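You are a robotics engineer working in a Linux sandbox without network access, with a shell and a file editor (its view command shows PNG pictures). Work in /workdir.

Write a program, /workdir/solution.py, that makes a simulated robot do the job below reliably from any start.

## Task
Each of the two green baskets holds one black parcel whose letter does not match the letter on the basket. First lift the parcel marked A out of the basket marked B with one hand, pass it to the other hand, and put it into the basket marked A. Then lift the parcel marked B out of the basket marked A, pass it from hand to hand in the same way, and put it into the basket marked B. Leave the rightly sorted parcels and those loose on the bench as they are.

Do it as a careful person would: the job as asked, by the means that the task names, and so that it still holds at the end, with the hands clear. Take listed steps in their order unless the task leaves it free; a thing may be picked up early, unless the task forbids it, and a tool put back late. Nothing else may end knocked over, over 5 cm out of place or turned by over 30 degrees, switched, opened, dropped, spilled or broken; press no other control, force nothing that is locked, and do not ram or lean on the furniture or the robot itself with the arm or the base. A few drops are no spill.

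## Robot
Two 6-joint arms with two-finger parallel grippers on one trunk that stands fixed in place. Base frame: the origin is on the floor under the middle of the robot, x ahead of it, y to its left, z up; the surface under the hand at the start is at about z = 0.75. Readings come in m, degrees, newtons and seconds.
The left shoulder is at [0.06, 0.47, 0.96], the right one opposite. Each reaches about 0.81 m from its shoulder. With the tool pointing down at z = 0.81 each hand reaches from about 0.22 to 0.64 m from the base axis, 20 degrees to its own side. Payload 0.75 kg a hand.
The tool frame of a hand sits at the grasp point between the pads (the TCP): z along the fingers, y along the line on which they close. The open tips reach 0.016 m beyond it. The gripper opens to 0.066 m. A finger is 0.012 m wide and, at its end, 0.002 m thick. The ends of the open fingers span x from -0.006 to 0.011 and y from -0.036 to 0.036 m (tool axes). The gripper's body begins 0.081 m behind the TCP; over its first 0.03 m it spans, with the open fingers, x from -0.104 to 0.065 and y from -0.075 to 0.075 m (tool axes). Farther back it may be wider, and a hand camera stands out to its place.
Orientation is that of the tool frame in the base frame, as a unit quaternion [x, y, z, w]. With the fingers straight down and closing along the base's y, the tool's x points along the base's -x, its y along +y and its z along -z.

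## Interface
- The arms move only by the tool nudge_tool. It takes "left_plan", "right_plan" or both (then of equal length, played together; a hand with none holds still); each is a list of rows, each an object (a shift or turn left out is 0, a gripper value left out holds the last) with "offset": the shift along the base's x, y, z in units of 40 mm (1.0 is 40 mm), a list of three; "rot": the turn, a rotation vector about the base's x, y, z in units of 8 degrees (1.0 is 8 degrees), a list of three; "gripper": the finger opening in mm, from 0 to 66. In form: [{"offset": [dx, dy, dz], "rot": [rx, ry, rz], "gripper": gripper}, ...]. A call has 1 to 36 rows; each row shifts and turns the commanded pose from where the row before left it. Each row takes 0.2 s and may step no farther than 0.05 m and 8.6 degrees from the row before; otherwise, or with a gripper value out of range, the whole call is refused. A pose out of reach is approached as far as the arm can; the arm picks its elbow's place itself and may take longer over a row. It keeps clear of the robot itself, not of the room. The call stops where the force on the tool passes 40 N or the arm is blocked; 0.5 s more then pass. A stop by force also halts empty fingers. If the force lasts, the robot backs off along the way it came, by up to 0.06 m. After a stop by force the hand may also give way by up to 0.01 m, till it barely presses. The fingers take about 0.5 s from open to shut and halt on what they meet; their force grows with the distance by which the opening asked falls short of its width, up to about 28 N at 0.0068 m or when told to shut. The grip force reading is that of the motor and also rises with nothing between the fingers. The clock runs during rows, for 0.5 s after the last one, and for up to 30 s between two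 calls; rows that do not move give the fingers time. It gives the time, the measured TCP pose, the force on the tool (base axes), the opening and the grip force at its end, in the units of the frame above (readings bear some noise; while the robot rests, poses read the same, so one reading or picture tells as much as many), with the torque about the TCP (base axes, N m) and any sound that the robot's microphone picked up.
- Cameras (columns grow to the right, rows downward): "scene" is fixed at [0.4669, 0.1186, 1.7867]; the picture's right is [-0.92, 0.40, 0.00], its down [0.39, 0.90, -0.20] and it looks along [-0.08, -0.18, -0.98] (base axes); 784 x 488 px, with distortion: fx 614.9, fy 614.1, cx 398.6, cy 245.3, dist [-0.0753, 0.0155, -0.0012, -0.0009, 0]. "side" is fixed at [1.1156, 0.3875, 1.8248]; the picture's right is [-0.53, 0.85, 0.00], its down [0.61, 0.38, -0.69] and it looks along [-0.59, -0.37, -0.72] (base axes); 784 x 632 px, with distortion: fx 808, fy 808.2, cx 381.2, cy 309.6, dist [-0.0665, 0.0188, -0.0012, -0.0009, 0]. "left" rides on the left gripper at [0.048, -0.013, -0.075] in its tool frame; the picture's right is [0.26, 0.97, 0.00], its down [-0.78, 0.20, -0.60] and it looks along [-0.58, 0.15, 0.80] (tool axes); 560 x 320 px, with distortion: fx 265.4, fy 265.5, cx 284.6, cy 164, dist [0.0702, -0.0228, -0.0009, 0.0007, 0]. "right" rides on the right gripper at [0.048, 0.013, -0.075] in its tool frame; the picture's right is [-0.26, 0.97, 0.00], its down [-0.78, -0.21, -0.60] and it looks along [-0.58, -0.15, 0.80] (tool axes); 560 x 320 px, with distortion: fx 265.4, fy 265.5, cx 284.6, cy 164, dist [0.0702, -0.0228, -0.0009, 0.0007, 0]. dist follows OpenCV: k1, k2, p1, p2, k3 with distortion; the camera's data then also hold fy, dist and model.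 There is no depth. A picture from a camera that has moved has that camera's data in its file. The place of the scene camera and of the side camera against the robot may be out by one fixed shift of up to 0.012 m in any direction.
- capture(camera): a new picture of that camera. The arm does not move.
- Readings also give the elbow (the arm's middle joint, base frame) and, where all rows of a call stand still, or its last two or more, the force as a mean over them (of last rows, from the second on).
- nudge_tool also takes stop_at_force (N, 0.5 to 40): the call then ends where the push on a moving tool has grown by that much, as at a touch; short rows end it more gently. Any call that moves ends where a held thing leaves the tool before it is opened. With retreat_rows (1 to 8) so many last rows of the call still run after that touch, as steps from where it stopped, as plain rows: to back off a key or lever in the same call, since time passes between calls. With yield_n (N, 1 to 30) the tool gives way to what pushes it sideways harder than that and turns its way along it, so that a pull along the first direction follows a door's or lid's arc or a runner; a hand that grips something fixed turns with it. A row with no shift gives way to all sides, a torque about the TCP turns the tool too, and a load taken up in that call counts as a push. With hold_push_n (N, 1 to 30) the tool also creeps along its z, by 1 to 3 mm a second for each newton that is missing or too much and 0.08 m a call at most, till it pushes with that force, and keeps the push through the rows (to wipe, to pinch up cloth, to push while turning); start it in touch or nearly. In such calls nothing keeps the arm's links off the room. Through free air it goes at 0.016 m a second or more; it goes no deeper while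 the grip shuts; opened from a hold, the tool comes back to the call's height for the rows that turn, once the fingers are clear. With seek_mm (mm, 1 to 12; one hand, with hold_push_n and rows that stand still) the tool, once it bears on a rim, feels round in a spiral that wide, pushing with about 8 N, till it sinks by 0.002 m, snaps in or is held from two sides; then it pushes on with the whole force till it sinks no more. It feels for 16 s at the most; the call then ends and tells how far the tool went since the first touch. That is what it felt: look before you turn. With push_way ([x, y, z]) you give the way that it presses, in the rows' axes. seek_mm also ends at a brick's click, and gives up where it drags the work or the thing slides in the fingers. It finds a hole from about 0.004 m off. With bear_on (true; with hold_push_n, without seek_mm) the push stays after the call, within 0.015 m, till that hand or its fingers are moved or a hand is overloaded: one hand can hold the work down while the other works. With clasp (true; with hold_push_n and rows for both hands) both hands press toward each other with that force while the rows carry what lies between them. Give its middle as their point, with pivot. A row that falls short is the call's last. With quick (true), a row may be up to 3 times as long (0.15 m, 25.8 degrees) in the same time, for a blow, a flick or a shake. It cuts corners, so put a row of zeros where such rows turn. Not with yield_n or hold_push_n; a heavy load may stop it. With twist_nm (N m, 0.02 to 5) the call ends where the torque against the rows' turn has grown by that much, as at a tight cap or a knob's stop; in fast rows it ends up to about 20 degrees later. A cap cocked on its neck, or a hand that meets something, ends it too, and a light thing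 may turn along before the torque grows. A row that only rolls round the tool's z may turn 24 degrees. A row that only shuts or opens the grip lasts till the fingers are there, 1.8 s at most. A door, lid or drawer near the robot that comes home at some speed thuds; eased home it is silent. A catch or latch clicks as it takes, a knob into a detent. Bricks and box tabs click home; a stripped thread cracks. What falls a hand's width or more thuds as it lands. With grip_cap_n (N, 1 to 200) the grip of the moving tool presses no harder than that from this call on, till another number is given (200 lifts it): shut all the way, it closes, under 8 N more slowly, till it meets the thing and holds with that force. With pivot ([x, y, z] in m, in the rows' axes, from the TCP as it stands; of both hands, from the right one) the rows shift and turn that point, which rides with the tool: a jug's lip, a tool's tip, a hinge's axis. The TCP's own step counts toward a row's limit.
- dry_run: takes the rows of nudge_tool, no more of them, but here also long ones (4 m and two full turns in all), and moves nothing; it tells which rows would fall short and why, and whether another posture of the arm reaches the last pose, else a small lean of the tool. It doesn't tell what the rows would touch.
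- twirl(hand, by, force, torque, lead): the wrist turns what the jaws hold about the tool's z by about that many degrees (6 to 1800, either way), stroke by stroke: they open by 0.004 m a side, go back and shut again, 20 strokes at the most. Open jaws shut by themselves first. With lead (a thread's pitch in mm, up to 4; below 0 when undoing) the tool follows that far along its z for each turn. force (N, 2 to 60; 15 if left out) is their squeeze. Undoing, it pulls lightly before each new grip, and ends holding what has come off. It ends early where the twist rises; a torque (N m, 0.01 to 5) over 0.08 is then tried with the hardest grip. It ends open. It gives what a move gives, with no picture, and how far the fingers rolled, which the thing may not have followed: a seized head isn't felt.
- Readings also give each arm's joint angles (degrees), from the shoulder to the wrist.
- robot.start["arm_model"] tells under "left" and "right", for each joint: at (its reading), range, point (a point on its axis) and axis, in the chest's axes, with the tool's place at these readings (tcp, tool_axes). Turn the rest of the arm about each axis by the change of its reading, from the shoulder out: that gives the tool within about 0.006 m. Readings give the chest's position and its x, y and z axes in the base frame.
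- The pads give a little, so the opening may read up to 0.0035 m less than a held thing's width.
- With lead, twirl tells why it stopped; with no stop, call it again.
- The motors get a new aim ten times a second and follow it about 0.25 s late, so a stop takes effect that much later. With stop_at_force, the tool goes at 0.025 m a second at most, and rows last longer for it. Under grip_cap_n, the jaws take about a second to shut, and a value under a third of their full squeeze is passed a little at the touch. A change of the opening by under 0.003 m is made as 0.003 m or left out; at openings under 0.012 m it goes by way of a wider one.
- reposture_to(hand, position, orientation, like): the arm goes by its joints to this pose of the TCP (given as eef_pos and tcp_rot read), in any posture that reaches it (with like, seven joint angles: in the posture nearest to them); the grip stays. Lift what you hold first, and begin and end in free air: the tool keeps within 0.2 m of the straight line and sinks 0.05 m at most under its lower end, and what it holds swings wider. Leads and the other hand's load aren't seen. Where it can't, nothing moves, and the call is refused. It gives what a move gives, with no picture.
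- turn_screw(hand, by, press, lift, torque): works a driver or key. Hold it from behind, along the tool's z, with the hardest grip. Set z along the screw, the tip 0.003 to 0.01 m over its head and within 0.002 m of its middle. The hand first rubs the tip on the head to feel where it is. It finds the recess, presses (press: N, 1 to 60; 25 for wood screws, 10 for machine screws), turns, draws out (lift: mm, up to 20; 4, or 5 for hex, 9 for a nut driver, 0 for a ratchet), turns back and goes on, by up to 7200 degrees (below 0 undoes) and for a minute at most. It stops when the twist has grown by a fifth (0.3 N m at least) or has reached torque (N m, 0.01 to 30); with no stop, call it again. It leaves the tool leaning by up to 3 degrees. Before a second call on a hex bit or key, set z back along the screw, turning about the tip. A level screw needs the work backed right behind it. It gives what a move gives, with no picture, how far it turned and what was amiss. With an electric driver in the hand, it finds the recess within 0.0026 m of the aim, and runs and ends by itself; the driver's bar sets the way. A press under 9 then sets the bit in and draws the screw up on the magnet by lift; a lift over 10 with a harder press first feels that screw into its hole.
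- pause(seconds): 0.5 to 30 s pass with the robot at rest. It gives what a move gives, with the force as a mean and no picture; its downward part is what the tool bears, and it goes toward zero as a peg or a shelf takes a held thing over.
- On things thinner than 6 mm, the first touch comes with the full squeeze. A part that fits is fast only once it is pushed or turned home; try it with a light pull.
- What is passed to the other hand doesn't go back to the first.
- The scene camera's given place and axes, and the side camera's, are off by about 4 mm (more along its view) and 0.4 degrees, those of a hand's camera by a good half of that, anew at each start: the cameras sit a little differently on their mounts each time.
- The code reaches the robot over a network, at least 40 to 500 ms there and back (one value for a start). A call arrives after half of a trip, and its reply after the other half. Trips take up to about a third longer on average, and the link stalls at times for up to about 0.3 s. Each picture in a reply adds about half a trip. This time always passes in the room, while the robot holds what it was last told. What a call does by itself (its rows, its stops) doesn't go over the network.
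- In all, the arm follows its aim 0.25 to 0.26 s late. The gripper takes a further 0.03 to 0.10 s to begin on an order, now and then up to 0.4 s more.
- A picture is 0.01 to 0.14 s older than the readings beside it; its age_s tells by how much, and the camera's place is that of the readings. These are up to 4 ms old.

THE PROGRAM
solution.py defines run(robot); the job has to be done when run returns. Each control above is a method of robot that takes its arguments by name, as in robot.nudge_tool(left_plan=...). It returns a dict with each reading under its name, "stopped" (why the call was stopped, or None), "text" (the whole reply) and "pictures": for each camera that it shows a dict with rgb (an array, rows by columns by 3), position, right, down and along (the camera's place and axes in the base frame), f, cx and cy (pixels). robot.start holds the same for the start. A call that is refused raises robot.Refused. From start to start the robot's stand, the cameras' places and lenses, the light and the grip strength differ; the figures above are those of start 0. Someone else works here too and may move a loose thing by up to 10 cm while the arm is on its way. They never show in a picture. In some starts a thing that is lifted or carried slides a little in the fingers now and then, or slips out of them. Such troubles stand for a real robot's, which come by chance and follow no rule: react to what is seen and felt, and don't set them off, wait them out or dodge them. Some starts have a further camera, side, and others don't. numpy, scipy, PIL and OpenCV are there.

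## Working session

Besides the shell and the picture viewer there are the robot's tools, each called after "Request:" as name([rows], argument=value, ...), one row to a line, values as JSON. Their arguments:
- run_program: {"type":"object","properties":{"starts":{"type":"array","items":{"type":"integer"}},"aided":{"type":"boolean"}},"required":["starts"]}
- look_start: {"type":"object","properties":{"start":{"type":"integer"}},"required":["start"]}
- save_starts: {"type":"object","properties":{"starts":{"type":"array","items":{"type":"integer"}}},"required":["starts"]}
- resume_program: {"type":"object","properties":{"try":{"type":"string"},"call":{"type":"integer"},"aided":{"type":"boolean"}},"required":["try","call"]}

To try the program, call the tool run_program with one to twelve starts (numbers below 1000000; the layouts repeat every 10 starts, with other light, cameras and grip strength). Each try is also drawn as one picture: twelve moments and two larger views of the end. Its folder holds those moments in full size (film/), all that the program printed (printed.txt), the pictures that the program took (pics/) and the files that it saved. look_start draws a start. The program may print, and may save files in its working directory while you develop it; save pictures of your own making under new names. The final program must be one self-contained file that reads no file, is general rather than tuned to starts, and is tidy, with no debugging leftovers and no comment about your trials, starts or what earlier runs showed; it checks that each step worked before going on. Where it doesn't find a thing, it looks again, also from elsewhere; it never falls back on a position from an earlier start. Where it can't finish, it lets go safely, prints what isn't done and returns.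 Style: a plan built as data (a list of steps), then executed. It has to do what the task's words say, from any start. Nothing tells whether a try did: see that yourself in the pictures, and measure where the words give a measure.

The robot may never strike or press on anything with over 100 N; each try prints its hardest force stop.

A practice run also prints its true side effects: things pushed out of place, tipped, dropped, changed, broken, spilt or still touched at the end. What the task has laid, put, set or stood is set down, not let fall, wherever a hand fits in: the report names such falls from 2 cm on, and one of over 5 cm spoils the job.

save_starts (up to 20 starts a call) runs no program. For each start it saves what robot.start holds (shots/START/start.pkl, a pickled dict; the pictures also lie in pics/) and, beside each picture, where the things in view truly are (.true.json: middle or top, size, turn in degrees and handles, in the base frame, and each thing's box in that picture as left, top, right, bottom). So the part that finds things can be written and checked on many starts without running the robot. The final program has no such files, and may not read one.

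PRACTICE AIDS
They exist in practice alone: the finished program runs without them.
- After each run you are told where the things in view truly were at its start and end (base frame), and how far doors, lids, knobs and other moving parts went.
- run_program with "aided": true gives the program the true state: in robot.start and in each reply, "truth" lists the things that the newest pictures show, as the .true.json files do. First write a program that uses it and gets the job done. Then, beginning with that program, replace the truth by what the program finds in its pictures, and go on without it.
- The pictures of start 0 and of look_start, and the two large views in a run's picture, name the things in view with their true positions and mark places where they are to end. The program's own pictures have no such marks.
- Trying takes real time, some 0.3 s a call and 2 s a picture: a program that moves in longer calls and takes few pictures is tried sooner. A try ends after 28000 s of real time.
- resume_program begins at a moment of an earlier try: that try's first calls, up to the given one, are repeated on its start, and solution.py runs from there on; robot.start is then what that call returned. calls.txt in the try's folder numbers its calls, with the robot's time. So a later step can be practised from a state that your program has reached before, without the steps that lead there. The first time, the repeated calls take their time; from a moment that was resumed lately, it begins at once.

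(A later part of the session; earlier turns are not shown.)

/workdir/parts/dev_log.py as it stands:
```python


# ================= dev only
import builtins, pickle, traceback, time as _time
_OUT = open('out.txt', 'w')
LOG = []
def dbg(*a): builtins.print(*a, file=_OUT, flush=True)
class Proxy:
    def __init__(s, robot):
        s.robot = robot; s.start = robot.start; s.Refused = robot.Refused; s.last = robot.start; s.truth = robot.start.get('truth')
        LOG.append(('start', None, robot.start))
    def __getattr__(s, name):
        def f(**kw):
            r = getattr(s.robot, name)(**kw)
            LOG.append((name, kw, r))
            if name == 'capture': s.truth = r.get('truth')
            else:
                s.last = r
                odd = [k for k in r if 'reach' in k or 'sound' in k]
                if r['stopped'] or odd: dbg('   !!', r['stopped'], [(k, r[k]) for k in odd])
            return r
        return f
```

```bash
cd /workdir && cat build.sh && wc -l parts/* && cat parts/p1_base.py parts/p2_arms.py
```

```text
#!/bin/bash
cd /workdir; cat parts/p[1-5]_*.py > final.py
if [ "$1" = final ]; then cp final.py solution.py; else cat final.py parts/dev_log.py parts/dev_tail.py > solution.py; fi
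(cd /tmp && python -c "
import sys; sys.path.insert(0,'/workdir'); import solution; print(len(solution.HAND_POINTS),'hand points')") && wc -l final.py
   22 parts/dev_log.py
   70 parts/dev_tail.py
  229 parts/p1_base.py
  190 parts/p2_arms.py
  422 parts/p3_vision.py
  197 parts/p4_plan.py
  334 parts/p5_job.py
 1464 total
"""Sort two misplaced parcels: each is lifted out, passed to the other hand and set down.

Baskets, parcels, hands and cameras form one uncertain model that every picture refines.
Grips and resting places are searched for in that model, and every step checks its outcome.
"""
import itertools

import cv2
import numpy as np
from numpy.lib.stride_tricks import sliding_window_view
from scipy.ndimage import grey_opening, maximum_filter1d
from scipy.spatial import ConvexHull
from scipy.spatial.transform import Rotation

HANDS = ("left", "right")
UP = np.array([0.0, 0.0, 1.0])
DEG = np.pi / 180
BENCH_HEIGHT = 0.75
RANDOM = np.random.default_rng(1)


class Trouble(Exception):
    """A step did not work out."""


class Dropped(Trouble):
    """The parcel has left the fingers."""


# ---------------------------------------------------------------- geometry

def turn(vector):
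    """Rotation matrix (or a stack of them) of a rotation vector."""
    vector = np.asarray(vector, float)
    return cv2.Rodrigues(vector)[0] if vector.ndim == 1 else Rotation.from_rotvec(vector).as_matrix()


def turn_of(matrix):
    return Rotation.from_matrix(matrix).as_rotvec()


def rigid(position=(0, 0, 0), rotation=np.eye(3)):
    """Homogeneous pose (or a stack of them)."""
    pose = np.zeros(np.broadcast_shapes(np.shape(position)[:-1], np.shape(rotation)[:-2]) + (4, 4))
    pose[..., :3, :3], pose[..., :3, 3], pose[..., 3, 3] = rotation, position, 1
    return pose


def inverse(pose):
    return np.linalg.inv(pose)


def apply(pose, points):
    """Rows of points, carried by a pose or by each of a stack of poses."""
    return points @ np.swapaxes(pose[..., :3, :3], -1, -2) + pose[..., None, :3, 3]


def unit(vectors):
    return vectors / np.maximum(np.linalg.norm(vectors, axis=-1, keepdims=True), 1e-12)


def heading(vector):
    return np.arctan2(vector[1], vector[0])


def ramp(value, low, high):
    return np.clip((value - low) / (high - low), 0, 1)


def box_distance(points, half, radius):
    """Signed distance to a rounded box or rectangle round the origin."""
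    beyond = np.abs(points) - half + radius
    return np.linalg.norm(np.maximum(beyond, 0), axis=-1) + np.minimum(beyond.max(-1), 0) - radius


def box_corners(low, high):
    return np.array(list(itertools.product(*zip(low, high))), float)


def spread_of(millimetres, degrees):
    """Standard deviations of a pose, from one or three values each for its shift and its turn."""
    return np.r_[np.ones(3) * millimetres / 1000, np.ones(3) * degrees * DEG]


# ---------------------------------------------------------------- the uncertain model

class Belief:
    """Mean and covariance of the corrections to all poses and sizes."""

    def __init__(self):
        self.mean, self.cov = np.zeros(0), np.zeros((0, 0))

    def add(self, spread):
        slots = len(self.mean) + np.arange(len(spread))
        self.mean, self.cov = np.pad(self.mean, (0, len(slots))), np.pad(self.cov, (0, len(slots)))
        self.loosen(slots, spread)
        return slots

    def loosen(self, slots, spread):
        self.cov[slots, slots] += np.square(spread)

    def forget(self, slots, spread, keep=0.0):
        self.mean[slots] *= keep
        self.cov[slots] *= keep
        self.cov[:, slots] *= keep
        self.loosen(slots, np.sqrt(1 - keep ** 2) * spread)


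class Frame:
    """An uncertain pose that rides on a parent frame."""

    def __init__(self, belief, parent, base, spread):
        self.belief, self.parent, self.base = belief, parent, base
        self.slots = belief.add(spread)

    def attach(self, parent, base, spread):
        self.parent, self.base = parent, base
        self.belief.forget(self.slots, spread)

    def local(self, state=None):
        change = (self.belief.mean if state is None else state)[self.slots]
        return self.base @ rigid(change[:3], turn(change[3:]))

    def pose(self, state=None):
        return self.parent.pose(state) @ self.local(state) if self.parent else self.local(state)

    def depends_on(self):
        return list(self.slots) + (self.parent.depends_on() if self.parent else [])


class Body(Frame):
    """A convex thing with its origin under its middle and its x along its length."""

    def __init__(self, belief, parent, base, spread, size):
        super().__init__(belief, parent, base, spread)
        self.nominal, self.shape_slots = np.r_[size, self.ROUNDING], belief.add(self.SHAPE_SPREAD)
        self.looks_like_a = 0.0

    def shape(self, state=None):
        """Length, width, height and the radius of the corners."""
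        return self.nominal + (self.belief.mean if state is None else state)[self.shape_slots]

    def size(self):
        return self.shape()[:3]

    def middle(self):
        return apply(self.pose(), UP * self.size() / 2)[0]

    def vertices(self, state=None):
        shape = self.shape(state)
        return apply(self.pose(state), self.CORNERS * shape[:3] + self.CURVES * shape[3] + self.INSETS)

    def depends_on(self):
        return super().depends_on() + list(self.shape_slots)

    def evidence(self, letter):
        return self.looks_like_a if letter == "A" else -self.looks_like_a

    def outline(self, eye):
        """Points of the outline seen from eye, as weights of the vertices, and their outward normals."""
        vertices, pose, size = self.vertices(), self.pose(), self.size()
        near = np.clip(apply(inverse(pose), eye)[0], size * (-0.5, -0.5, 0), size * (0.5, 0.5, 1))
        axes = np.linalg.svd((apply(pose, near) - eye))[2]
        seen = (vertices - eye) @ axes.T
        ring = cv2.convexHull((seen[:, 1:] / seen[:, :1]).astype(np.float32), returnPoints=False).ravel()
        start, end = ring, np.roll(ring, -1)
        sides = vertices[end] - vertices[start]
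        lengths = np.linalg.norm(np.cross(sides, unit(vertices[start] - eye)), axis=1)
        marks = (np.arange(self.SAMPLES) + 0.5) / self.SAMPLES * lengths.sum()
        side = np.searchsorted(np.cumsum(lengths), marks)
        rest = ((np.cumsum(lengths)[side] - marks) / lengths[side])[:, None]
        weights = np.eye(len(vertices))[start[side]] * rest + np.eye(len(vertices))[end[side]] * (1 - rest)
        normals = unit(np.cross(sides, vertices[start] - eye))[side]
        return weights, normals * np.sign(normals @ (eye - self.middle()))[:, None]

    def in_line(self, eye, points, margin):
        """Which lines of sight through the points meet this body's box."""
        local = inverse(self.pose() @ rigid(UP * self.size() / 2))
        origin, half = apply(local, eye), self.size() / 2 + margin
        rays = apply(local, points) - origin + 1e-12
        first, second = (-half - origin) / rays, (half - origin) / rays
        return np.maximum(np.minimum(first, second).max(1), 0) < np.maximum(first, second).min(1)


class Parcel(Body):
    SAMPLES, ROUNDING, SHAPE_SPREAD, INSETS = 64, 0.008, (0.012, 0.01, 0.01, 0.003), 0
    SIGNS = np.repeat(box_corners((-1, -1, -1), (1, 1, 1)), 7, axis=0)
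    CORNERS = (SIGNS + UP) / 2
    CURVES = SIGNS * (np.tile(unit(box_corners((0, 0, 0), (1, 1, 1))[1:]), (8, 1)) - 1)

    def distance(self, points):
        half = self.size() / 2
        return box_distance(apply(inverse(self.pose()), points) - UP * half, half, 0.003)


class Basket(Body):
    SAMPLES, ROUNDING, SHAPE_SPREAD = 160, 0.034, (0.003, 0.003, 0.001, 0.002)
    card = 0.0, None
    SIZE, RIM, TAPER, FLOOR = (0.336, 0.266, 0.099), 0.013, 0.016, 0.004
    ARCS = (np.repeat(np.arange(4), 5) + np.tile(np.linspace(0.001, 0.999, 5), 4)) * np.pi / 2
    RING = np.c_[np.cos(ARCS), np.sin(ARCS), np.zeros(20)]
    CORNERS = np.vstack([np.sign(RING) / 2 + UP, np.sign(RING) / 2 + UP, np.sign(RING) / 2])
    CURVES = np.tile(RING - np.sign(RING), (3, 1))
    INSETS = -np.vstack([0.007 * RING, 0 * RING + 0.008 * UP, np.sign(RING) * (RIM + TAPER - 0.003)])

    def outside(self, points):
        """How far points lie outside the inner face of the wall (below 0: within it)."""
        local, size = apply(inverse(self.pose()), points), self.size()
        taper = self.TAPER * (1 - ramp(local[..., 2], 0, size[2]))
        return box_distance(local[..., :2], size[:2] / 2 - self.RIM, self.ROUNDING - self.RIM / 2) + taper

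    def contains(self, point):
        return self.outside(point)[0] < 0

    def top(self):
        return self.pose()[2, 3] + self.size()[2]

    def walls(self):
        """A point high on the inside of each wall, the one farthest from the robot first."""
        reach = self.size() / 2 - self.RIM
        points = apply(self.pose(), np.array([(1, 0, 2), (-1, 0, 2), (0, 1, 2), (0, -1, 2)]) * reach)
        return points[np.argsort(-points[:, 0])]

    def card_distance(self, points):
        local = inverse(self.pose())
        card = apply(local, self.card[1])[0]
        across = np.argmax(np.abs(card[:2]) / self.size()[:2])
        half = np.where(np.arange(3) == across, 0.006, (0.04, 0.04, 0.028))
        return box_distance(apply(local, points) - card, half, 0)


# ---------------------------------------------------------------- arms

DOWN = np.diag([-1.0, 1.0, -1.0])
FULL_OPENING = 0.066


def hand_parts(opening):
    """Corners of the convex parts of a hand in its tool frame; the two fingers come first."""
    finger = [(x, opening / 2 + y, z)
              for z, back, front, thick in ((0.016, -0.006, 0.011, 0.002), (0.0, -0.011, 0.014, 0.008),
                                            (-0.04, -0.027, 0.027, 0.026), (-0.07, -0.028, 0.028, 0.028))
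              for x in (back, front) for y in (0.0, thick)]
    return [np.array(finger), np.array(finger) * (1, -1, 1),
            box_corners((-0.017, -0.076, -0.099), (0.021, 0.076, -0.077)),
            box_corners((0.02, -0.024, -0.097), (0.066, 0.024, -0.075)),
            box_corners((-0.113, -0.026, -0.139), (-0.02, 0.026, -0.098)),
            box_corners((-0.036, -0.03, -0.2), (0.025, 0.03, -0.097))]


class Arm(Frame):
    """One arm. As a frame it is the hand's true pose: the reading with its estimated error."""

    FRICTION = np.array([0.19, 1.15, 0.42, 0.18, 0.26, 0.26]) * DEG
    ERROR = spread_of(4, 2.5)
    REACH = 0.588

    def __init__(self, belief, name, start):
        super().__init__(belief, None, np.eye(4), self.ERROR)
        model, self.name = start["arm_model"][name], name
        chest = rigid(start["chest position"], np.transpose(start["chest axes"]))
        self.moving = [i for i, (low, high) in enumerate(model["range"]) if high > low]
        self.home = np.array(model["at"])[self.moving] * DEG
        self.points = apply(chest, np.array(model["point"])[self.moving])
        self.axes = unit(np.array(model["axis"])[self.moving] @ chest[:3, :3].T)
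        self.tool = chest @ rigid(model["tcp"], turn(turn_of(np.transpose(model["tool_axes"]))))
        self.shoulder = self.points[1]
        chain = [self.shoulder, self.points[2], self.points[4], self.tool[:3, 3]]
        self.upper, self.fore, self.hand = np.linalg.norm(np.diff(chain, axis=0), axis=1)
        self.side = np.sign(self.shoulder[1])
        self.slack, self.lag = np.zeros(6), np.zeros(6)
        self.camera = None
        self.read(start)

    def forward(self, joints):
        """Tool pose and Jacobian."""
        pose, axes, points = np.eye(4), [], []
        for axis, point, angle in zip(self.axes, self.points, joints - self.home):
            axes.append(pose[:3, :3] @ axis)
            points.append(pose[:3, :3] @ point + pose[:3, 3])
            rotation = turn(axis * angle)
            pose = pose @ rigid(point - rotation @ point, rotation)
        pose = pose @ self.tool
        return pose, np.c_[np.cross(axes, pose[:3, 3] - points), axes].T

    def solve(self, goal, joints):
        for _ in range(20):
            pose, jacobian = self.forward(joints)
            miss = np.r_[goal[:3, 3] - pose[:3, 3], turn_of(goal[:3, :3] @ pose[:3, :3].T)]
            if np.abs(miss).max() < 2e-5:
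                break
            joints = joints + np.linalg.solve(jacobian.T @ jacobian + 1e-5 * np.eye(6), jacobian.T @ miss)
        return joints

    def read(self, reply):
        self.base = rigid(reply[self.name + "_eef_pos"],
                          Rotation.from_quat(reply[self.name + "_tcp_rot"]).as_matrix())
        self.joints = self.solve(self.base, np.array(reply[self.name + "_joint angles"])[self.moving] * DEG)
        self.opening, self.elbow = reply[self.name + "_opening"], np.array(reply[self.name + "_elbow"])

    def wrist(self, poses):
        return poses[..., :3, 3] - self.hand * poses[..., :3, 2]

    def margin(self, poses):
        """How well poses lie within the reach and the wrist's ranges, in metres (below 0: outside)."""
        offset = self.wrist(poses) - self.shoulder
        span, way = np.linalg.norm(offset, axis=-1), unit(offset)
        bend = np.arccos(np.clip((span ** 2 + self.fore ** 2 - self.upper ** 2) / (2 * span * self.fore), -1, 1))
        forearm = way * np.cos(bend)[..., None] + np.cross(unit(np.cross(UP, way)), way) * np.sin(bend)[..., None]
        pitch = np.arccos(np.clip(np.sum(forearm * poses[..., :3, 2], -1), -1, 1))
        roll = np.arccos(np.clip(np.sum(unit(np.cross(forearm, poses[..., :3, 2])) * poses[..., :3, 1], -1), -1, 1))
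        angles = np.minimum.reduce([pitch - 15 * DEG, 120 * DEG - pitch, 162 * DEG - roll])
        return np.minimum.reduce([self.REACH - span, span - 0.2, 0.1 * angles])

    def route(self, goals, step):
        """Joint angles row by row through the goals; the wrist rolls the way that its range allows."""
        route, start = [self.joints], self.base
        for goal in goals:
            swing = np.cross(start[:3, 2], goal[:3, 2])
            swing = unit(swing) * np.arctan2(np.linalg.norm(swing), start[:3, 2] @ goal[:3, 2])
            twist = turn_of((turn(swing) @ start[:3, :3]).T @ goal[:3, :3])[2]
            for twist in (twist, twist - np.sign(twist) * 2 * np.pi):
                count = int(max(np.linalg.norm(goal[:3, 3] - start[:3, 3]) / step,
                                np.hypot(np.linalg.norm(swing), twist) / (6.5 * DEG))) + 1
                leg = [route[-1]]
                for part in np.arange(1, count + 1) / count:
                    rotation = turn(swing * part) @ start[:3, :3] @ turn(UP * twist * part)
                    wrist = self.wrist(start) * (1 - part) + self.wrist(goal) * part - self.shoulder
                    wrist *= min(1, (self.REACH + 0.008) / np.linalg.norm(wrist))
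                    leg.append(self.solve(rigid(self.shoulder + wrist + self.hand * rotation[:, 2], rotation), leg[-1]))
                if abs(leg[-1][5]) < np.pi:
                    break
            route, start = route + leg[1:], goal
        return route[1:]

    def rows(self, route):
        """Rows along a route; each joint is led by the play that its friction takes up."""
        slack, anchor, rows = self.slack.copy(), self.joints.copy(), []
        last = self.forward(self.joints + slack)[0]
        for joints in route:
            turning = np.abs(joints - anchor) > 0.12 * DEG
            slack[turning] = (np.sign(joints - anchor) * self.FRICTION)[turning]
            anchor[turning] = joints[turning]
            pose = self.forward(joints + slack)[0]
            rows.append(row_between(last, pose))
            last = pose
        self.aim = route[-1] + slack, slack
        return rows

    def arrive(self, reply):
        """Take the readings after a move and keep track of how far the command is ahead of the joints."""
        joints, pose = self.joints, self.base
        self.read(reply)
        aim, lead = self.aim
        self.slack = np.clip(aim - self.joints, -self.FRICTION, self.FRICTION)
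        carried = (self.joints - joints) * np.sign(lead) > 0.4 * DEG
        self.slack[carried] = lead[carried]
        self.lag = aim - self.joints - self.slack
        if reply["stopped"]:
            self.slack, self.lag = np.zeros(6), np.zeros(6)
        moved = np.linalg.norm(self.base[:3, 3] - pose[:3, 3]) + 0.2 * np.linalg.norm(self.joints - joints)
        self.belief.forget(self.slots, self.ERROR, keep=np.exp(-moved / 0.6))

    def parts(self):
        """Corners of the convex parts of the whole arm in the base frame."""
        cube = box_corners((-0.045,) * 3, (0.045,) * 3)
        links = (self.shoulder, self.elbow), (self.elbow, self.wrist(self.base))
        return ([apply(self.pose(), part) for part in hand_parts(self.opening)]
                + [np.vstack([cube + one, cube + other]) for one, other in links])


def row_between(start, end):
    shift, rotation = end[:3, 3] - start[:3, 3], turn_of(end[:3, :3] @ start[:3, :3].T)
    shift *= min(1, 0.049 / (np.linalg.norm(shift) + 1e-9))
    rotation *= min(1, 8.5 * DEG / (np.linalg.norm(rotation) + 1e-9))
    return {"offset": (shift / 0.04).tolist(), "rot": (rotation / (8 * DEG)).tolist()}


class Mover:
    """Sends moves to the robot and keeps the arms' readings up to date."""

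    def __init__(self, robot, arms):
        self.robot, self.arms = robot, arms

    def call(self, plans, moving=()):
        reply = self.robot.nudge_tool(**{arm.name + "_plan": rows for arm, rows in plans.items()})
        for arm in self.arms:
            arm.arrive(reply) if arm in moving else arm.read(reply)
        return reply["stopped"]

    def follow(self, readings, step):
        """Take each arm through its list of poses, given as they would be read."""
        routes = {arm: arm.route(poses, step) for arm, poses in readings.items()}
        count = max(map(len, routes.values()))
        for first in range(0, count, 36):
            rows = range(first, min(first + 36, count))
            stopped = self.call({arm: arm.rows([route[min(row, len(route) - 1)] for row in rows])
                                 for arm, route in routes.items()}, routes)
            if stopped:
                raise (Dropped if "left the tool" in stopped else Trouble)(stopped)

    def move(self, goals, step=0.03, within=0.012):
        """Take each hand through its list of true poses and correct where it came to rest."""
        readings = {arm: [pose @ inverse(arm.pose()) @ arm.base for pose in poses] for arm, poses in goals.items()}
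        for _ in range(3):
            self.follow(readings, step)
            readings = {arm: poses[-1:] for arm, poses in readings.items()
                        if np.linalg.norm(arm.base[:3, 3] - poses[-1][:3, 3]) > within}
            if not readings:
                break

    def relax(self, arm):
        """Take back the part of the command with which the hand presses on something."""
        rest = arm.joints + arm.slack
        self.call({arm: [row_between(arm.forward(rest + arm.lag)[0], arm.forward(rest)[0])]})
        arm.lag = np.zeros(6)

    def grip(self, arm, opening):
        self.call({arm: [{"gripper": float(np.clip(opening, 0, FULL_OPENING) * 1000)}] * 3})
```

```bash
cd /workdir && cat parts/p3_vision.py
```

```text
# ---------------------------------------------------------------- pictures

CELL = 0.004
GRID = np.stack(np.meshgrid(np.arange(0.08, 0.9, CELL), np.arange(-0.66, 0.66, CELL), [0.0], indexing="ij"), -1)[:, :, 0]
PAPER_CELL = 0.0005
HOLE_STEPS = 15


def disc(diameter):
    return cv2.getStructuringElement(cv2.MORPH_ELLIPSE, (int(diameter) | 1,) * 2)


def opened(mask, diameter):
    return cv2.morphologyEx(mask.astype(np.uint8), cv2.MORPH_OPEN, disc(diameter), borderValue=0)


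def closed(mask, diameter):
    return cv2.morphologyEx(mask.astype(np.uint8), cv2.MORPH_CLOSE, disc(diameter))


def blobs(mask):
    """The connected parts of a mask, largest first."""
    count, labels, stats, _ = cv2.connectedComponentsWithStats(mask.astype(np.uint8))
    return [labels == i for i in sorted(range(1, count), key=lambda i: -stats[i, cv2.CC_STAT_AREA])]


def colour_maps(rgb):
    """Per pixel: how green it is, how much like a parcel (black 1, white 0.5, green 0), and how bright."""
    image = cv2.GaussianBlur(rgb.astype(np.float32), (0, 0), 0.6)
    red, green, blue = image.transpose(2, 0, 1)
    vivid = (green > 1.25 * red + 4) & (green > 1.25 * blue + 4)
    pale = ~vivid & (image.min(2) > 0.65 * image.max(2)) & (green > np.median(green))
    if pale.sum() > 200:
        cast = np.median(image[pale], 0)
        image *= cast.mean() / cast
    red, green, blue = image.transpose(2, 0, 1)
    excess = green - (red + blue) / 2
    level = np.median(green[vivid]) if vivid.sum() > 1000 else 0.7 * np.percentile(green, 85)
    full = np.median(excess[vivid]) if vivid.sum() > 1000 else level / 2
    greenness = ramp(excess / full, 0.12, 0.7) * ramp(excess / (green + 1), 0.05, 0.15)
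    brightness = image.mean(2) / level
    return {"green": greenness, "bright": brightness,
            "parcel": (1 - greenness) * (1 - ramp(brightness, 0.45, 0.95) / 2)}


class View:
    """A picture and its camera. Pixels that may show the robot are not a number."""

    def __init__(self, picture, frame, robot_parts):
        self.frame, self.lens = frame, picture.get("dist", [0.0] * 5)
        self.focal = np.array([picture["f"], picture.get("fy", picture["f"])])
        self.centre = np.array([picture["cx"], picture["cy"]])
        self.maps = {name: image.astype(np.float32) for name, image in colour_maps(picture["rgb"]).items()}
        hidden = np.zeros(picture["rgb"].shape[:2], np.uint8)
        for part in robot_parts:
            shares = np.linspace(0, 1, 6)[:, None, None, None]
            pixels = self.pixels((shares * part[:, None] + (1 - shares) * part).reshape(-1, 3))
            pixels = pixels[~np.isnan(pixels[:, 0])].astype(np.int32)
            if len(pixels):
                cv2.fillConvexPoly(hidden, cv2.convexHull(pixels), 1)
        for image in self.maps.values():
            image[cv2.dilate(hidden, disc(15)) > 0] = np.nan

    def eye(self):
        return self.frame.pose()[:3, 3]

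    def pixels(self, points, state=None):
        pose = self.frame.pose(state)
        local = (points - pose[:3, 3]) @ pose[:3, :3]
        depth = np.where(local[..., 2] > 0.005, local[..., 2], np.nan)
        x, y = local[..., 0] / depth, local[..., 1] / depth
        k1, k2, p1, p2, k3 = self.lens
        squared = np.minimum(x * x + y * y, 2.0)
        radial = 1 + squared * (k1 + squared * (k2 + squared * k3))
        return self.centre + self.focal * np.stack([x * radial + 2 * p1 * x * y + p2 * (squared + 2 * x * x),
                                                    y * radial + 2 * p2 * x * y + p1 * (squared + 2 * y * y)], -1)

    def pixel_size(self, points):
        return np.linalg.norm(points - self.eye(), axis=-1) / self.focal[0]

    def at(self, name, pixels, blur=0.0):
        image = cv2.GaussianBlur(self.maps[name], (int(3 * blur) | 1,) * 2, blur) if blur else self.maps[name]
        return cv2.remap(image, np.clip(np.nan_to_num(pixels, nan=-9), -9, 9999).astype(np.float32), None,
                         cv2.INTER_LINEAR, borderMode=cv2.BORDER_CONSTANT, borderValue=np.nan)

    def on(self, name, points):
        return self.at(name, self.pixels(points))


def best_rectangle(evidence, size, allowed):
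    """Score and pose of the rectangle on GRID with most evidence inside it and least around it."""
    reach = int((np.hypot(*size[:2]) / 2 + 0.02) / CELL)
    offsets = np.dstack(np.mgrid[-reach:reach + 1, -reach:reach + 1]) * CELL
    best = -np.inf, np.eye(4)
    for angle in np.arange(-90, 90, 4) * DEG:
        distance = box_distance(offsets @ turn(UP * angle)[:2, :2], np.array(size[:2]) / 2, size[1] / 8)
        inside, around = distance < 0, (distance > 0.004) & (distance < 0.014)
        kernel = (inside / inside.sum() - 0.5 * around / around.sum()).astype(np.float32)
        score = cv2.filter2D(np.nan_to_num(evidence).astype(np.float32), -1, kernel, borderType=cv2.BORDER_CONSTANT)
        cell = np.unravel_index(np.argmax(np.where(allowed, score, -np.inf)), score.shape)
        if score[cell] > best[0]:
            best = score[cell], rigid(GRID[cell], turn(UP * angle))
    return best


# ---------------------------------------------------------------- letters

def normalised_ink(ink, angle=0.0):
    """Ink with its shift, size and slant taken out, as a unit vector."""
    rows, columns = np.nonzero(ink)
    points, weights = np.c_[columns, rows], ink[rows, columns]
    values, axes = np.linalg.eigh(np.cov(points.T, aweights=weights))
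    white = (points - np.average(points, 0, weights)) @ (axes / np.sqrt(values + 1e-6)) @ axes.T
    image = np.histogram2d(*(white @ turn(UP * angle)[:2, :2]).T, 40, [(-3, 3)] * 2, weights=weights)[0]
    image = cv2.GaussianBlur(image, (0, 0), 1.3) - cv2.GaussianBlur(image, (0, 0), 4)
    return unit(image.ravel())


def letter_templates():
    """Each letter in a few hands, at all turns."""
    arc = np.linspace(0, np.pi, 15)
    bowl = np.c_[np.sin(arc) ** 0.8, (1 - np.cos(arc)) / 2]
    strokes = {"A": [[[(0, 1), (0.5, 0), (1, 1)], [(start, bar), (1 - start, bar)]]
                     for bar in (0.55, 0.68) for start in (0.05, 0.22)],
               "B": [[[(spine, 0), (spine, 1)], [(0, 0), *(bowl * (top - notch, waist) + (notch, 0))],
                      [*(bowl * (1 - notch, 1 - waist) + (notch, waist)), (0, 1)]]
                     for waist in (0.42, 0.52) for top in (0.75, 0.95) for spine in (0, 0.17) for notch in (0.15, 0.38)]}
    templates = {}
    for letter, shapes in strokes.items():
        inks = [cv2.polylines(np.zeros((80, 80), np.uint8), [np.int32(np.array(line) * 60 + 10) for line in shape],
                              False, 1, 4).astype(float) for shape in shapes]
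        templates[letter] = np.array([normalised_ink(ink, angle) for ink in inks for angle in np.arange(0, 360, 8) * DEG])
    return templates


TEMPLATES = letter_templates()


def read_letter(view, origin, right, down):
    """Evidence for an A (below 0: for a B) on the paper within origin +- right +- down, and the paper's middle."""
    across, along = (np.linspace(-1, 1, int(2 * np.linalg.norm(side) / PAPER_CELL)) for side in (right, down))
    points = origin + across[None, :, None] * right + along[:, None, None] * down
    bright, green = view.on("bright", points), view.on("green", points)
    pale = np.where(green < 0.3, bright, 0)
    papers = blobs(opened(closed(pale > max(0.7 * np.percentile(pale, 97), 0.7), 7), 15))
    if not papers or papers[0].sum() * PAPER_CELL ** 2 < 0.0004:
        return 0.0, None
    paper = np.zeros(pale.shape, np.uint8)
    cv2.fillConvexPoly(paper, cv2.convexHull(cv2.findNonZero(papers[0].astype(np.uint8))), 1)
    middle, grain = points[paper > 0].mean(0), view.pixel_size(origin)
    if np.isnan(bright[cv2.dilate(paper, disc(7)) > 0]).any():
        return 0.0, middle
    bright = np.nan_to_num(bright)
    blank = cv2.morphologyEx(bright, cv2.MORPH_CLOSE, disc(19))
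    ink = (1 - bright / np.maximum(blank, 0.1)) * cv2.erode(paper, disc(3 + 4 * grain / PAPER_CELL))
    strokes = blobs(closed(ink > max(0.3 * ink.max(), 0.04), 5))
    if not strokes or strokes[0].sum() < 60:
        return 0.0, middle
    seen = normalised_ink(np.maximum(ink, 0) * strokes[0])
    like_a, like_b = ((TEMPLATES[letter] @ seen).max() for letter in "AB")
    facing = abs(unit(np.cross(right, down)) @ unit(origin - view.eye()))
    return (like_a - like_b) * ramp(max(like_a, like_b), 0.5, 0.7) * min(1, 0.001 * facing / grain), middle


# ---------------------------------------------------------------- what the pictures tell

class Outline:
    """The visible part of a body's outline in a view, and how it shifts with the estimate."""

    def __init__(self, world, view, body):
        self.view, self.body, eye, state = view, body, view.eye(), world.belief.mean
        self.map = "green" if body in world.baskets else "parcel"
        weights, normals = body.outline(eye)
        points = weights @ body.vertices()
        seen = ~np.isnan(view.on(self.map, points[None])[0]) & ~world.screened(body, eye, points)
        weights, normals, points = weights[seen], normals[seen], points[seen]
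        self.pixels, self.grain = view.pixels(points), view.pixel_size(points)
        along = unit(view.pixels(points + 1e-4 * np.cross(normals, unit(points - eye))) - self.pixels)
        self.normals = along[:, ::-1] * (1, -1)
        self.normals *= np.sign(np.sum(self.normals * (view.pixels(points + 1e-4 * normals) - self.pixels), 1))[:, None]
        self.jacobian = np.zeros((len(points), 2, len(state)))
        for slot in set(body.depends_on() + view.frame.depends_on()) if len(points) else ():
            if world.belief.cov[slot, slot] > 0:
                nudged = state + 1e-5 * (np.arange(len(state)) == slot)
                self.jacobian[:, :, slot] = (view.pixels(weights @ body.vertices(nudged), nudged) - self.pixels) / 1e-5
        self.across = np.einsum("ni,nis->ns", self.normals, self.jacobian)

    def contrast(self, changes, width):
        """For each change of the estimate: how much the picture falls off across the outline."""
        pixels = self.pixels + np.moveaxis(self.jacobian @ changes.T, 2, 0)
        inner, outer = (self.view.at(self.map, pixels + side * width * self.normals, width / 2) for side in (-1, 1))
        return np.nansum(inner - outer, 1) / self.body.SAMPLES

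    def edges(self, reach):
        """Distance (pixels) from each point to the strongest edge nearby, and that edge's strength."""
        step = np.maximum(0.5, 0.0005 / self.grain)[:, None]
        offsets = np.arange(-reach - 20, reach + 7) * step
        pixels = self.pixels[:, None] + offsets[..., None] * self.normals[:, None]
        profile = self.view.at(self.map, pixels)
        blank, profile = np.isnan(profile), np.nan_to_num(profile, nan=1.0)
        if self.map == "parcel":
            solid = grey_opening(1 - np.nan_to_num(self.view.at("green", pixels)), (1, HOLE_STEPS))
            profile = maximum_filter1d(np.minimum(profile, solid), 7, axis=1, origin=-3)
        windows = sliding_window_view(np.where(blank, np.nan, profile)[:, 14:], 13, axis=1)
        fall = windows @ np.sign(np.arange(6, -7, -1)) / 6
        best = np.argmax(np.nan_to_num(fall) * np.exp(-0.4 * np.linspace(-1, 1, 2 * reach + 1) ** 2), axis=1)
        rows = np.arange(len(best))
        return offsets[rows, best + 20], np.where(np.isnan(fall[:, reach]), np.nan, np.nan_to_num(fall[rows, best]))


class World:
    """The model of the bench, refined by each picture."""

    RESTING = spread_of((6, 6, 0.5), (0.5, 0.5, 6))
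    TUMBLED = spread_of((6, 6, 4), (6, 4, 6))
    SLID = spread_of((8, 1, 8), (1, 10, 1))
    MISJUDGED = (0.005, 0.005, 0.003, 0.001)

    def __init__(self, start):
        self.belief = Belief()
        self.bench = Frame(self.belief, None, rigid(UP * BENCH_HEIGHT), spread_of((0, 0, 8), 0))
        self.arms = [Arm(self.belief, name, start) for name in HANDS]
        self.baskets, self.parcels, self.cameras = [], [], {}
        for name, picture in start["pictures"].items():
            axes = turn(turn_of(np.transpose([picture["right"], picture["down"], picture["along"]])))
            pose, arm = rigid(picture["position"], axes), dict(zip(HANDS, self.arms)).get(name)
            if arm:
                self.cameras[name] = arm.camera = Frame(self.belief, arm, inverse(arm.base) @ pose, spread_of(1.5, 0.3))
            else:
                self.cameras[name] = Frame(self.belief, None, pose, spread_of(7, 0.4))

    def view(self, name, picture):
        parts = [arm.parts()[:2] if arm.name == name else arm.parts() for arm in self.arms]
        return View(picture, self.cameras[name], parts[0] + parts[1])

    def floor(self):
        return self.bench.pose()[2, 3] + Basket.FLOOR

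    def basket_of(self, parcel):
        return next((basket for basket in self.baskets if basket.contains(parcel.middle())), None)

    def resting(self):
        return [parcel for parcel in self.parcels if parcel.parent is self.bench]

    def behind_wall(self, basket, eye, points):
        """Which points in a basket are seen through its wall."""
        share = (basket.top() - eye[2]) / np.minimum(points[..., 2:] - eye[2], -1e-6)
        return (share[..., 0] < 1) & (basket.outside(eye + share * (points - eye)) > -0.003)

    def screened(self, body, eye, points):
        """Which points of a body's outline are hidden by something, or have the like of it behind them."""
        screened = np.zeros(len(points), bool)
        for other in self.parcels + (self.baskets if body in self.baskets else []):
            if other is not body and not (body in self.baskets and other in self.resting()):
                screened |= other.in_line(eye, points, 0.003)
        if body in self.resting() and self.basket_of(body):
            screened |= self.behind_wall(self.basket_of(body), eye, points)
        return screened

    def outlines(self, view, bodies):
        return [outline for outline in (Outline(self, view, body) for body in bodies) if len(outline.pixels) >= 6]

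    def align(self, outlines):
        """Shift the estimate, within its uncertainty, to where the outlines roughly meet the picture's edges."""
        values, axes = np.linalg.eigh(self.belief.cov)
        root = axes * np.sqrt(np.maximum(values, 0))
        across = np.vstack([outline.across for outline in outlines]) @ root
        modes = np.linalg.svd(across, full_matrices=False)[2][:6] @ root.T
        middle, spread = np.zeros(len(modes)), np.eye(len(modes)) * 1.5
        for width in (10, 8, 6, 5, 4, 3):
            draws = RANDOM.multivariate_normal(middle, spread, 400)
            score = 40 * sum(outline.contrast(draws @ modes, width) for outline in outlines) - np.sum(draws ** 2, 1) / 2
            elite = draws[np.argsort(-score)[:25]]
            middle, spread = elite.mean(0), np.cov(elite.T) + 0.1 * spread
        self.belief.mean = self.belief.mean + middle @ modes

    def fit(self, view, bodies):
        """Refine the estimate by the bodies' outlines; gives for each body in view the share of it that matches."""
        belief, prior = self.belief, self.belief.mean.copy()
        outlines, matches, cov = self.outlines(view, bodies), {}, self.belief.cov
        if outlines:
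            self.align(outlines)
        for reach, tolerance in ((24, 5), (16, 3), (10, 2), (8, 1.5)):
            information, pull = np.zeros_like(belief.cov), np.zeros_like(prior)
            for outline in self.outlines(view, bodies):
                offsets, strength = outline.edges(reach)
                noise = np.hypot(0.7, 0.001 / outline.grain)
                weights = np.nan_to_num(ramp(strength, 0.2, 0.55)) / (1 + (offsets / noise / tolerance) ** 2)
                weighted = outline.across.T * weights / noise ** 2 * 12 / outline.body.SAMPLES
                information += weighted @ outline.across
                pull += weighted @ (offsets + outline.across @ (belief.mean - prior))
                measured = ~np.isnan(strength)
                if measured.sum() >= 16:
                    matches[outline.body] = np.mean(((strength > 0.2) & (np.abs(offsets) < 3 * noise))[measured])
            cov = np.linalg.solve(np.eye(len(prior)) + belief.cov @ information, belief.cov)
            belief.mean = prior + cov @ pull
        belief.cov = (cov + cov.T) / 2
        return matches

    def find_baskets(self, view):
        """Set up the two baskets from a view of the whole bench; False if it doesn't show two."""
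        evidence = view.on("green", GRID + UP * (BENCH_HEIGHT + Basket.SIZE[2])) - 0.4
        allowed, poses = np.ones(evidence.shape, bool), []
        for _ in range(2):
            score, pose = best_rectangle(evidence, Basket.SIZE, allowed)
            if score < 0.2:
                return False
            allowed &= box_distance(apply(inverse(pose), GRID)[..., :2], np.array(Basket.SIZE[:2]) * 0.9, 0) > 0
            poses.append(pose)
        self.baskets = [Basket(self.belief, self.bench, pose, spread_of((12, 12, 0), (0, 0, 3)), Basket.SIZE)
                        for pose in poses]
        self.fit(view, self.baskets)
        return True

    def unexplained(self, view, known):
        """The plane at parcel height, how parcel-like it looks, and where that can't be told or is a known parcel."""
        plane, eye = GRID + UP * (self.floor() + 0.025), view.eye()
        seen = view.on("parcel", plane)
        for basket in self.baskets:
            seen[(basket.outside(plane) < 0.02) & self.behind_wall(basket, eye, plane)] = np.nan
        taken = np.zeros(seen.shape, bool)
        for parcel in known:
            taken |= parcel.in_line(eye, plane.reshape(-1, 3), 0.002).reshape(seen.shape)
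        return plane, seen, taken

    def discover(self, view):
        """Add the parcels in the baskets that the view shows whole; gives the places of those that it cuts off."""
        plane, seen, taken = self.unexplained(view, self.parcels)
        within = np.min([basket.outside(plane) for basket in self.baskets], 0) < 0.004
        bright = view.on("bright", plane + 0.012 * UP)
        label = opened(closed((bright > 1.1) & (seen > 0.4), 3), 5) > 0
        solid = opened(closed(opened((seen > 0.42) & within & ~taken, 3), 3), 7)
        cut, known = [], len(self.parcels)
        for blob in blobs(solid):
            labels = blobs(label & blob) or [blob]
            nearest = np.argmin([cv2.distanceTransform(np.uint8(~one), cv2.DIST_L2, 3) for one in labels], 0)
            for part in (blob & (nearest == index) for index in range(len(labels))):
                if part.sum() * CELL ** 2 < 0.0012 or np.mean((bright[part] < 1) & (seen[part] > 0.5)) < 0.25:
                    continue
                if np.isnan(seen[(cv2.dilate(part.astype(np.uint8), disc(3)) > 0) & within]).sum() > 6:
                    cut.append(plane[part].mean(0))
                    continue
                middle, size, angle = cv2.minAreaRect(plane[part][:, :2].astype(np.float32))
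                pose = rigid((*middle, Basket.FLOOR), turn(UP * (angle + 90 * (size[0] < size[1])) * DEG))
                self.parcels.append(Parcel(self.belief, self.bench, pose, self.RESTING, (max(size), min(size), 0.04)))
        for parcel in self.parcels[known:]:
            self.fit(view, [parcel])
        return cut

    def memory(self):
        return (self.belief.mean.copy(), self.belief.cov.copy(),
                [(parcel, parcel.parent, parcel.base, parcel.nominal) for parcel in self.parcels])

    def recall(self, memory):
        self.belief.mean, self.belief.cov = memory[0].copy(), memory[1].copy()
        for parcel, *values in memory[2]:
            parcel.parent, parcel.base, parcel.nominal = values

    def update(self, view):
        """Refine everything by a view. A parcel that matches badly gets a second fit, as moved, slid or misjudged."""
        prior, bodies = self.memory(), self.baskets + self.parcels
        matches = self.fit(view, bodies)
        for parcel in [parcel for parcel in self.parcels if matches.get(parcel, 1) < 0.8]:
            fitted = self.memory()
            place = self.seek(view, parcel, 0.13, [parcel.size()]) if parcel.parent is self.bench else None
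            self.recall(prior)
            self.belief.loosen(parcel.shape_slots, self.MISJUDGED)
            if place:
                parcel.attach(self.bench, place[0], self.RESTING)
            else:
                self.belief.loosen(parcel.slots, self.RESTING if parcel.parent is self.bench else self.SLID)
            loosened, second = self.memory(), self.fit(view, bodies)
            if second.get(parcel, 0) > max(matches.get(parcel, 0) + 0.12, 0.6):
                prior, matches = loosened, second
            else:
                self.recall(fitted)
        return matches

    def seek(self, view, parcel, radius, sizes):
        """Pose and size, of the given ones, in which a parcel best fills a place that no other explains, or None."""
        plane, seen, taken = self.unexplained(view, [other for other in self.parcels if other is not parcel])
        outside = np.min([basket.outside(plane) for basket in self.baskets], 0)
        evidence = np.where(taken | (outside > 0.004), -0.1, np.minimum(seen, 0.6) / 0.6 - 0.4)
        allowed = (outside < -0.01) & (np.linalg.norm(plane - parcel.middle(), axis=-1) < radius)
        score, pose, size = max(((*best_rectangle(evidence, size, allowed), size) for size in sizes),
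                                key=lambda found: found[0] + 0.03 * (found[2][1] >= found[2][2]))
        return (rigid(UP * Basket.FLOOR) @ pose, size) if score > 0.2 else None

    def retrieve(self, view, parcel):
        """Seek a parcel that may lie anywhere in the baskets, on any of its long sides; False if it isn't seen."""
        self.parcels.remove(parcel)
        self.update(view)
        self.parcels.append(parcel)
        before, place = self.memory(), self.seek(view, parcel, 1.0, [parcel.size(), parcel.size()[[0, 2, 1]]])
        if place:
            parcel.attach(self.bench, place[0], self.TUMBLED)
            parcel.nominal = parcel.nominal + np.r_[place[1] - parcel.size(), 0]
            self.belief.loosen(parcel.shape_slots, (0, 0.002, 0.002, 0))
            if self.fit(view, [parcel]).get(parcel, 0) >= 0.6:
                return True
        self.recall(before)
        return False

    def read_letters(self, view):
        eye = view.eye()
        for parcel in self.resting():
            pose, size = parcel.pose(), parcel.size()
            top = pose[:3, 3] + UP * size[2]
            parcel.looks_like_a += read_letter(view, top, pose[:3, 0] * size[0] / 2, -pose[:3, 1] * (size[1] / 2 + 0.002))[0]
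        for basket in self.baskets:
            pose, size = basket.pose(), basket.size()
            for axis, sign in itertools.product((0, 1), (1, -1)):
                out = sign * pose[:3, axis]
                origin = pose[:3, 3] + out * (size[axis] / 2 - Basket.RIM - 0.008) + UP * 0.68 * size[2]
                down = -(UP * size[2] + out * Basket.TAPER) * 0.36
                if unit(eye - origin) @ (0.2 * UP - out) > 0.2 and not self.behind_wall(basket, eye, origin[None] - 0.01 * out):
                    evidence, card = read_letter(view, origin, np.cross(out, UP) * (size[1 - axis] / 2 - 0.04), down)
                    basket.looks_like_a += evidence
                    if card is not None and abs(evidence) >= basket.card[0]:
                        basket.card = abs(evidence), card
```

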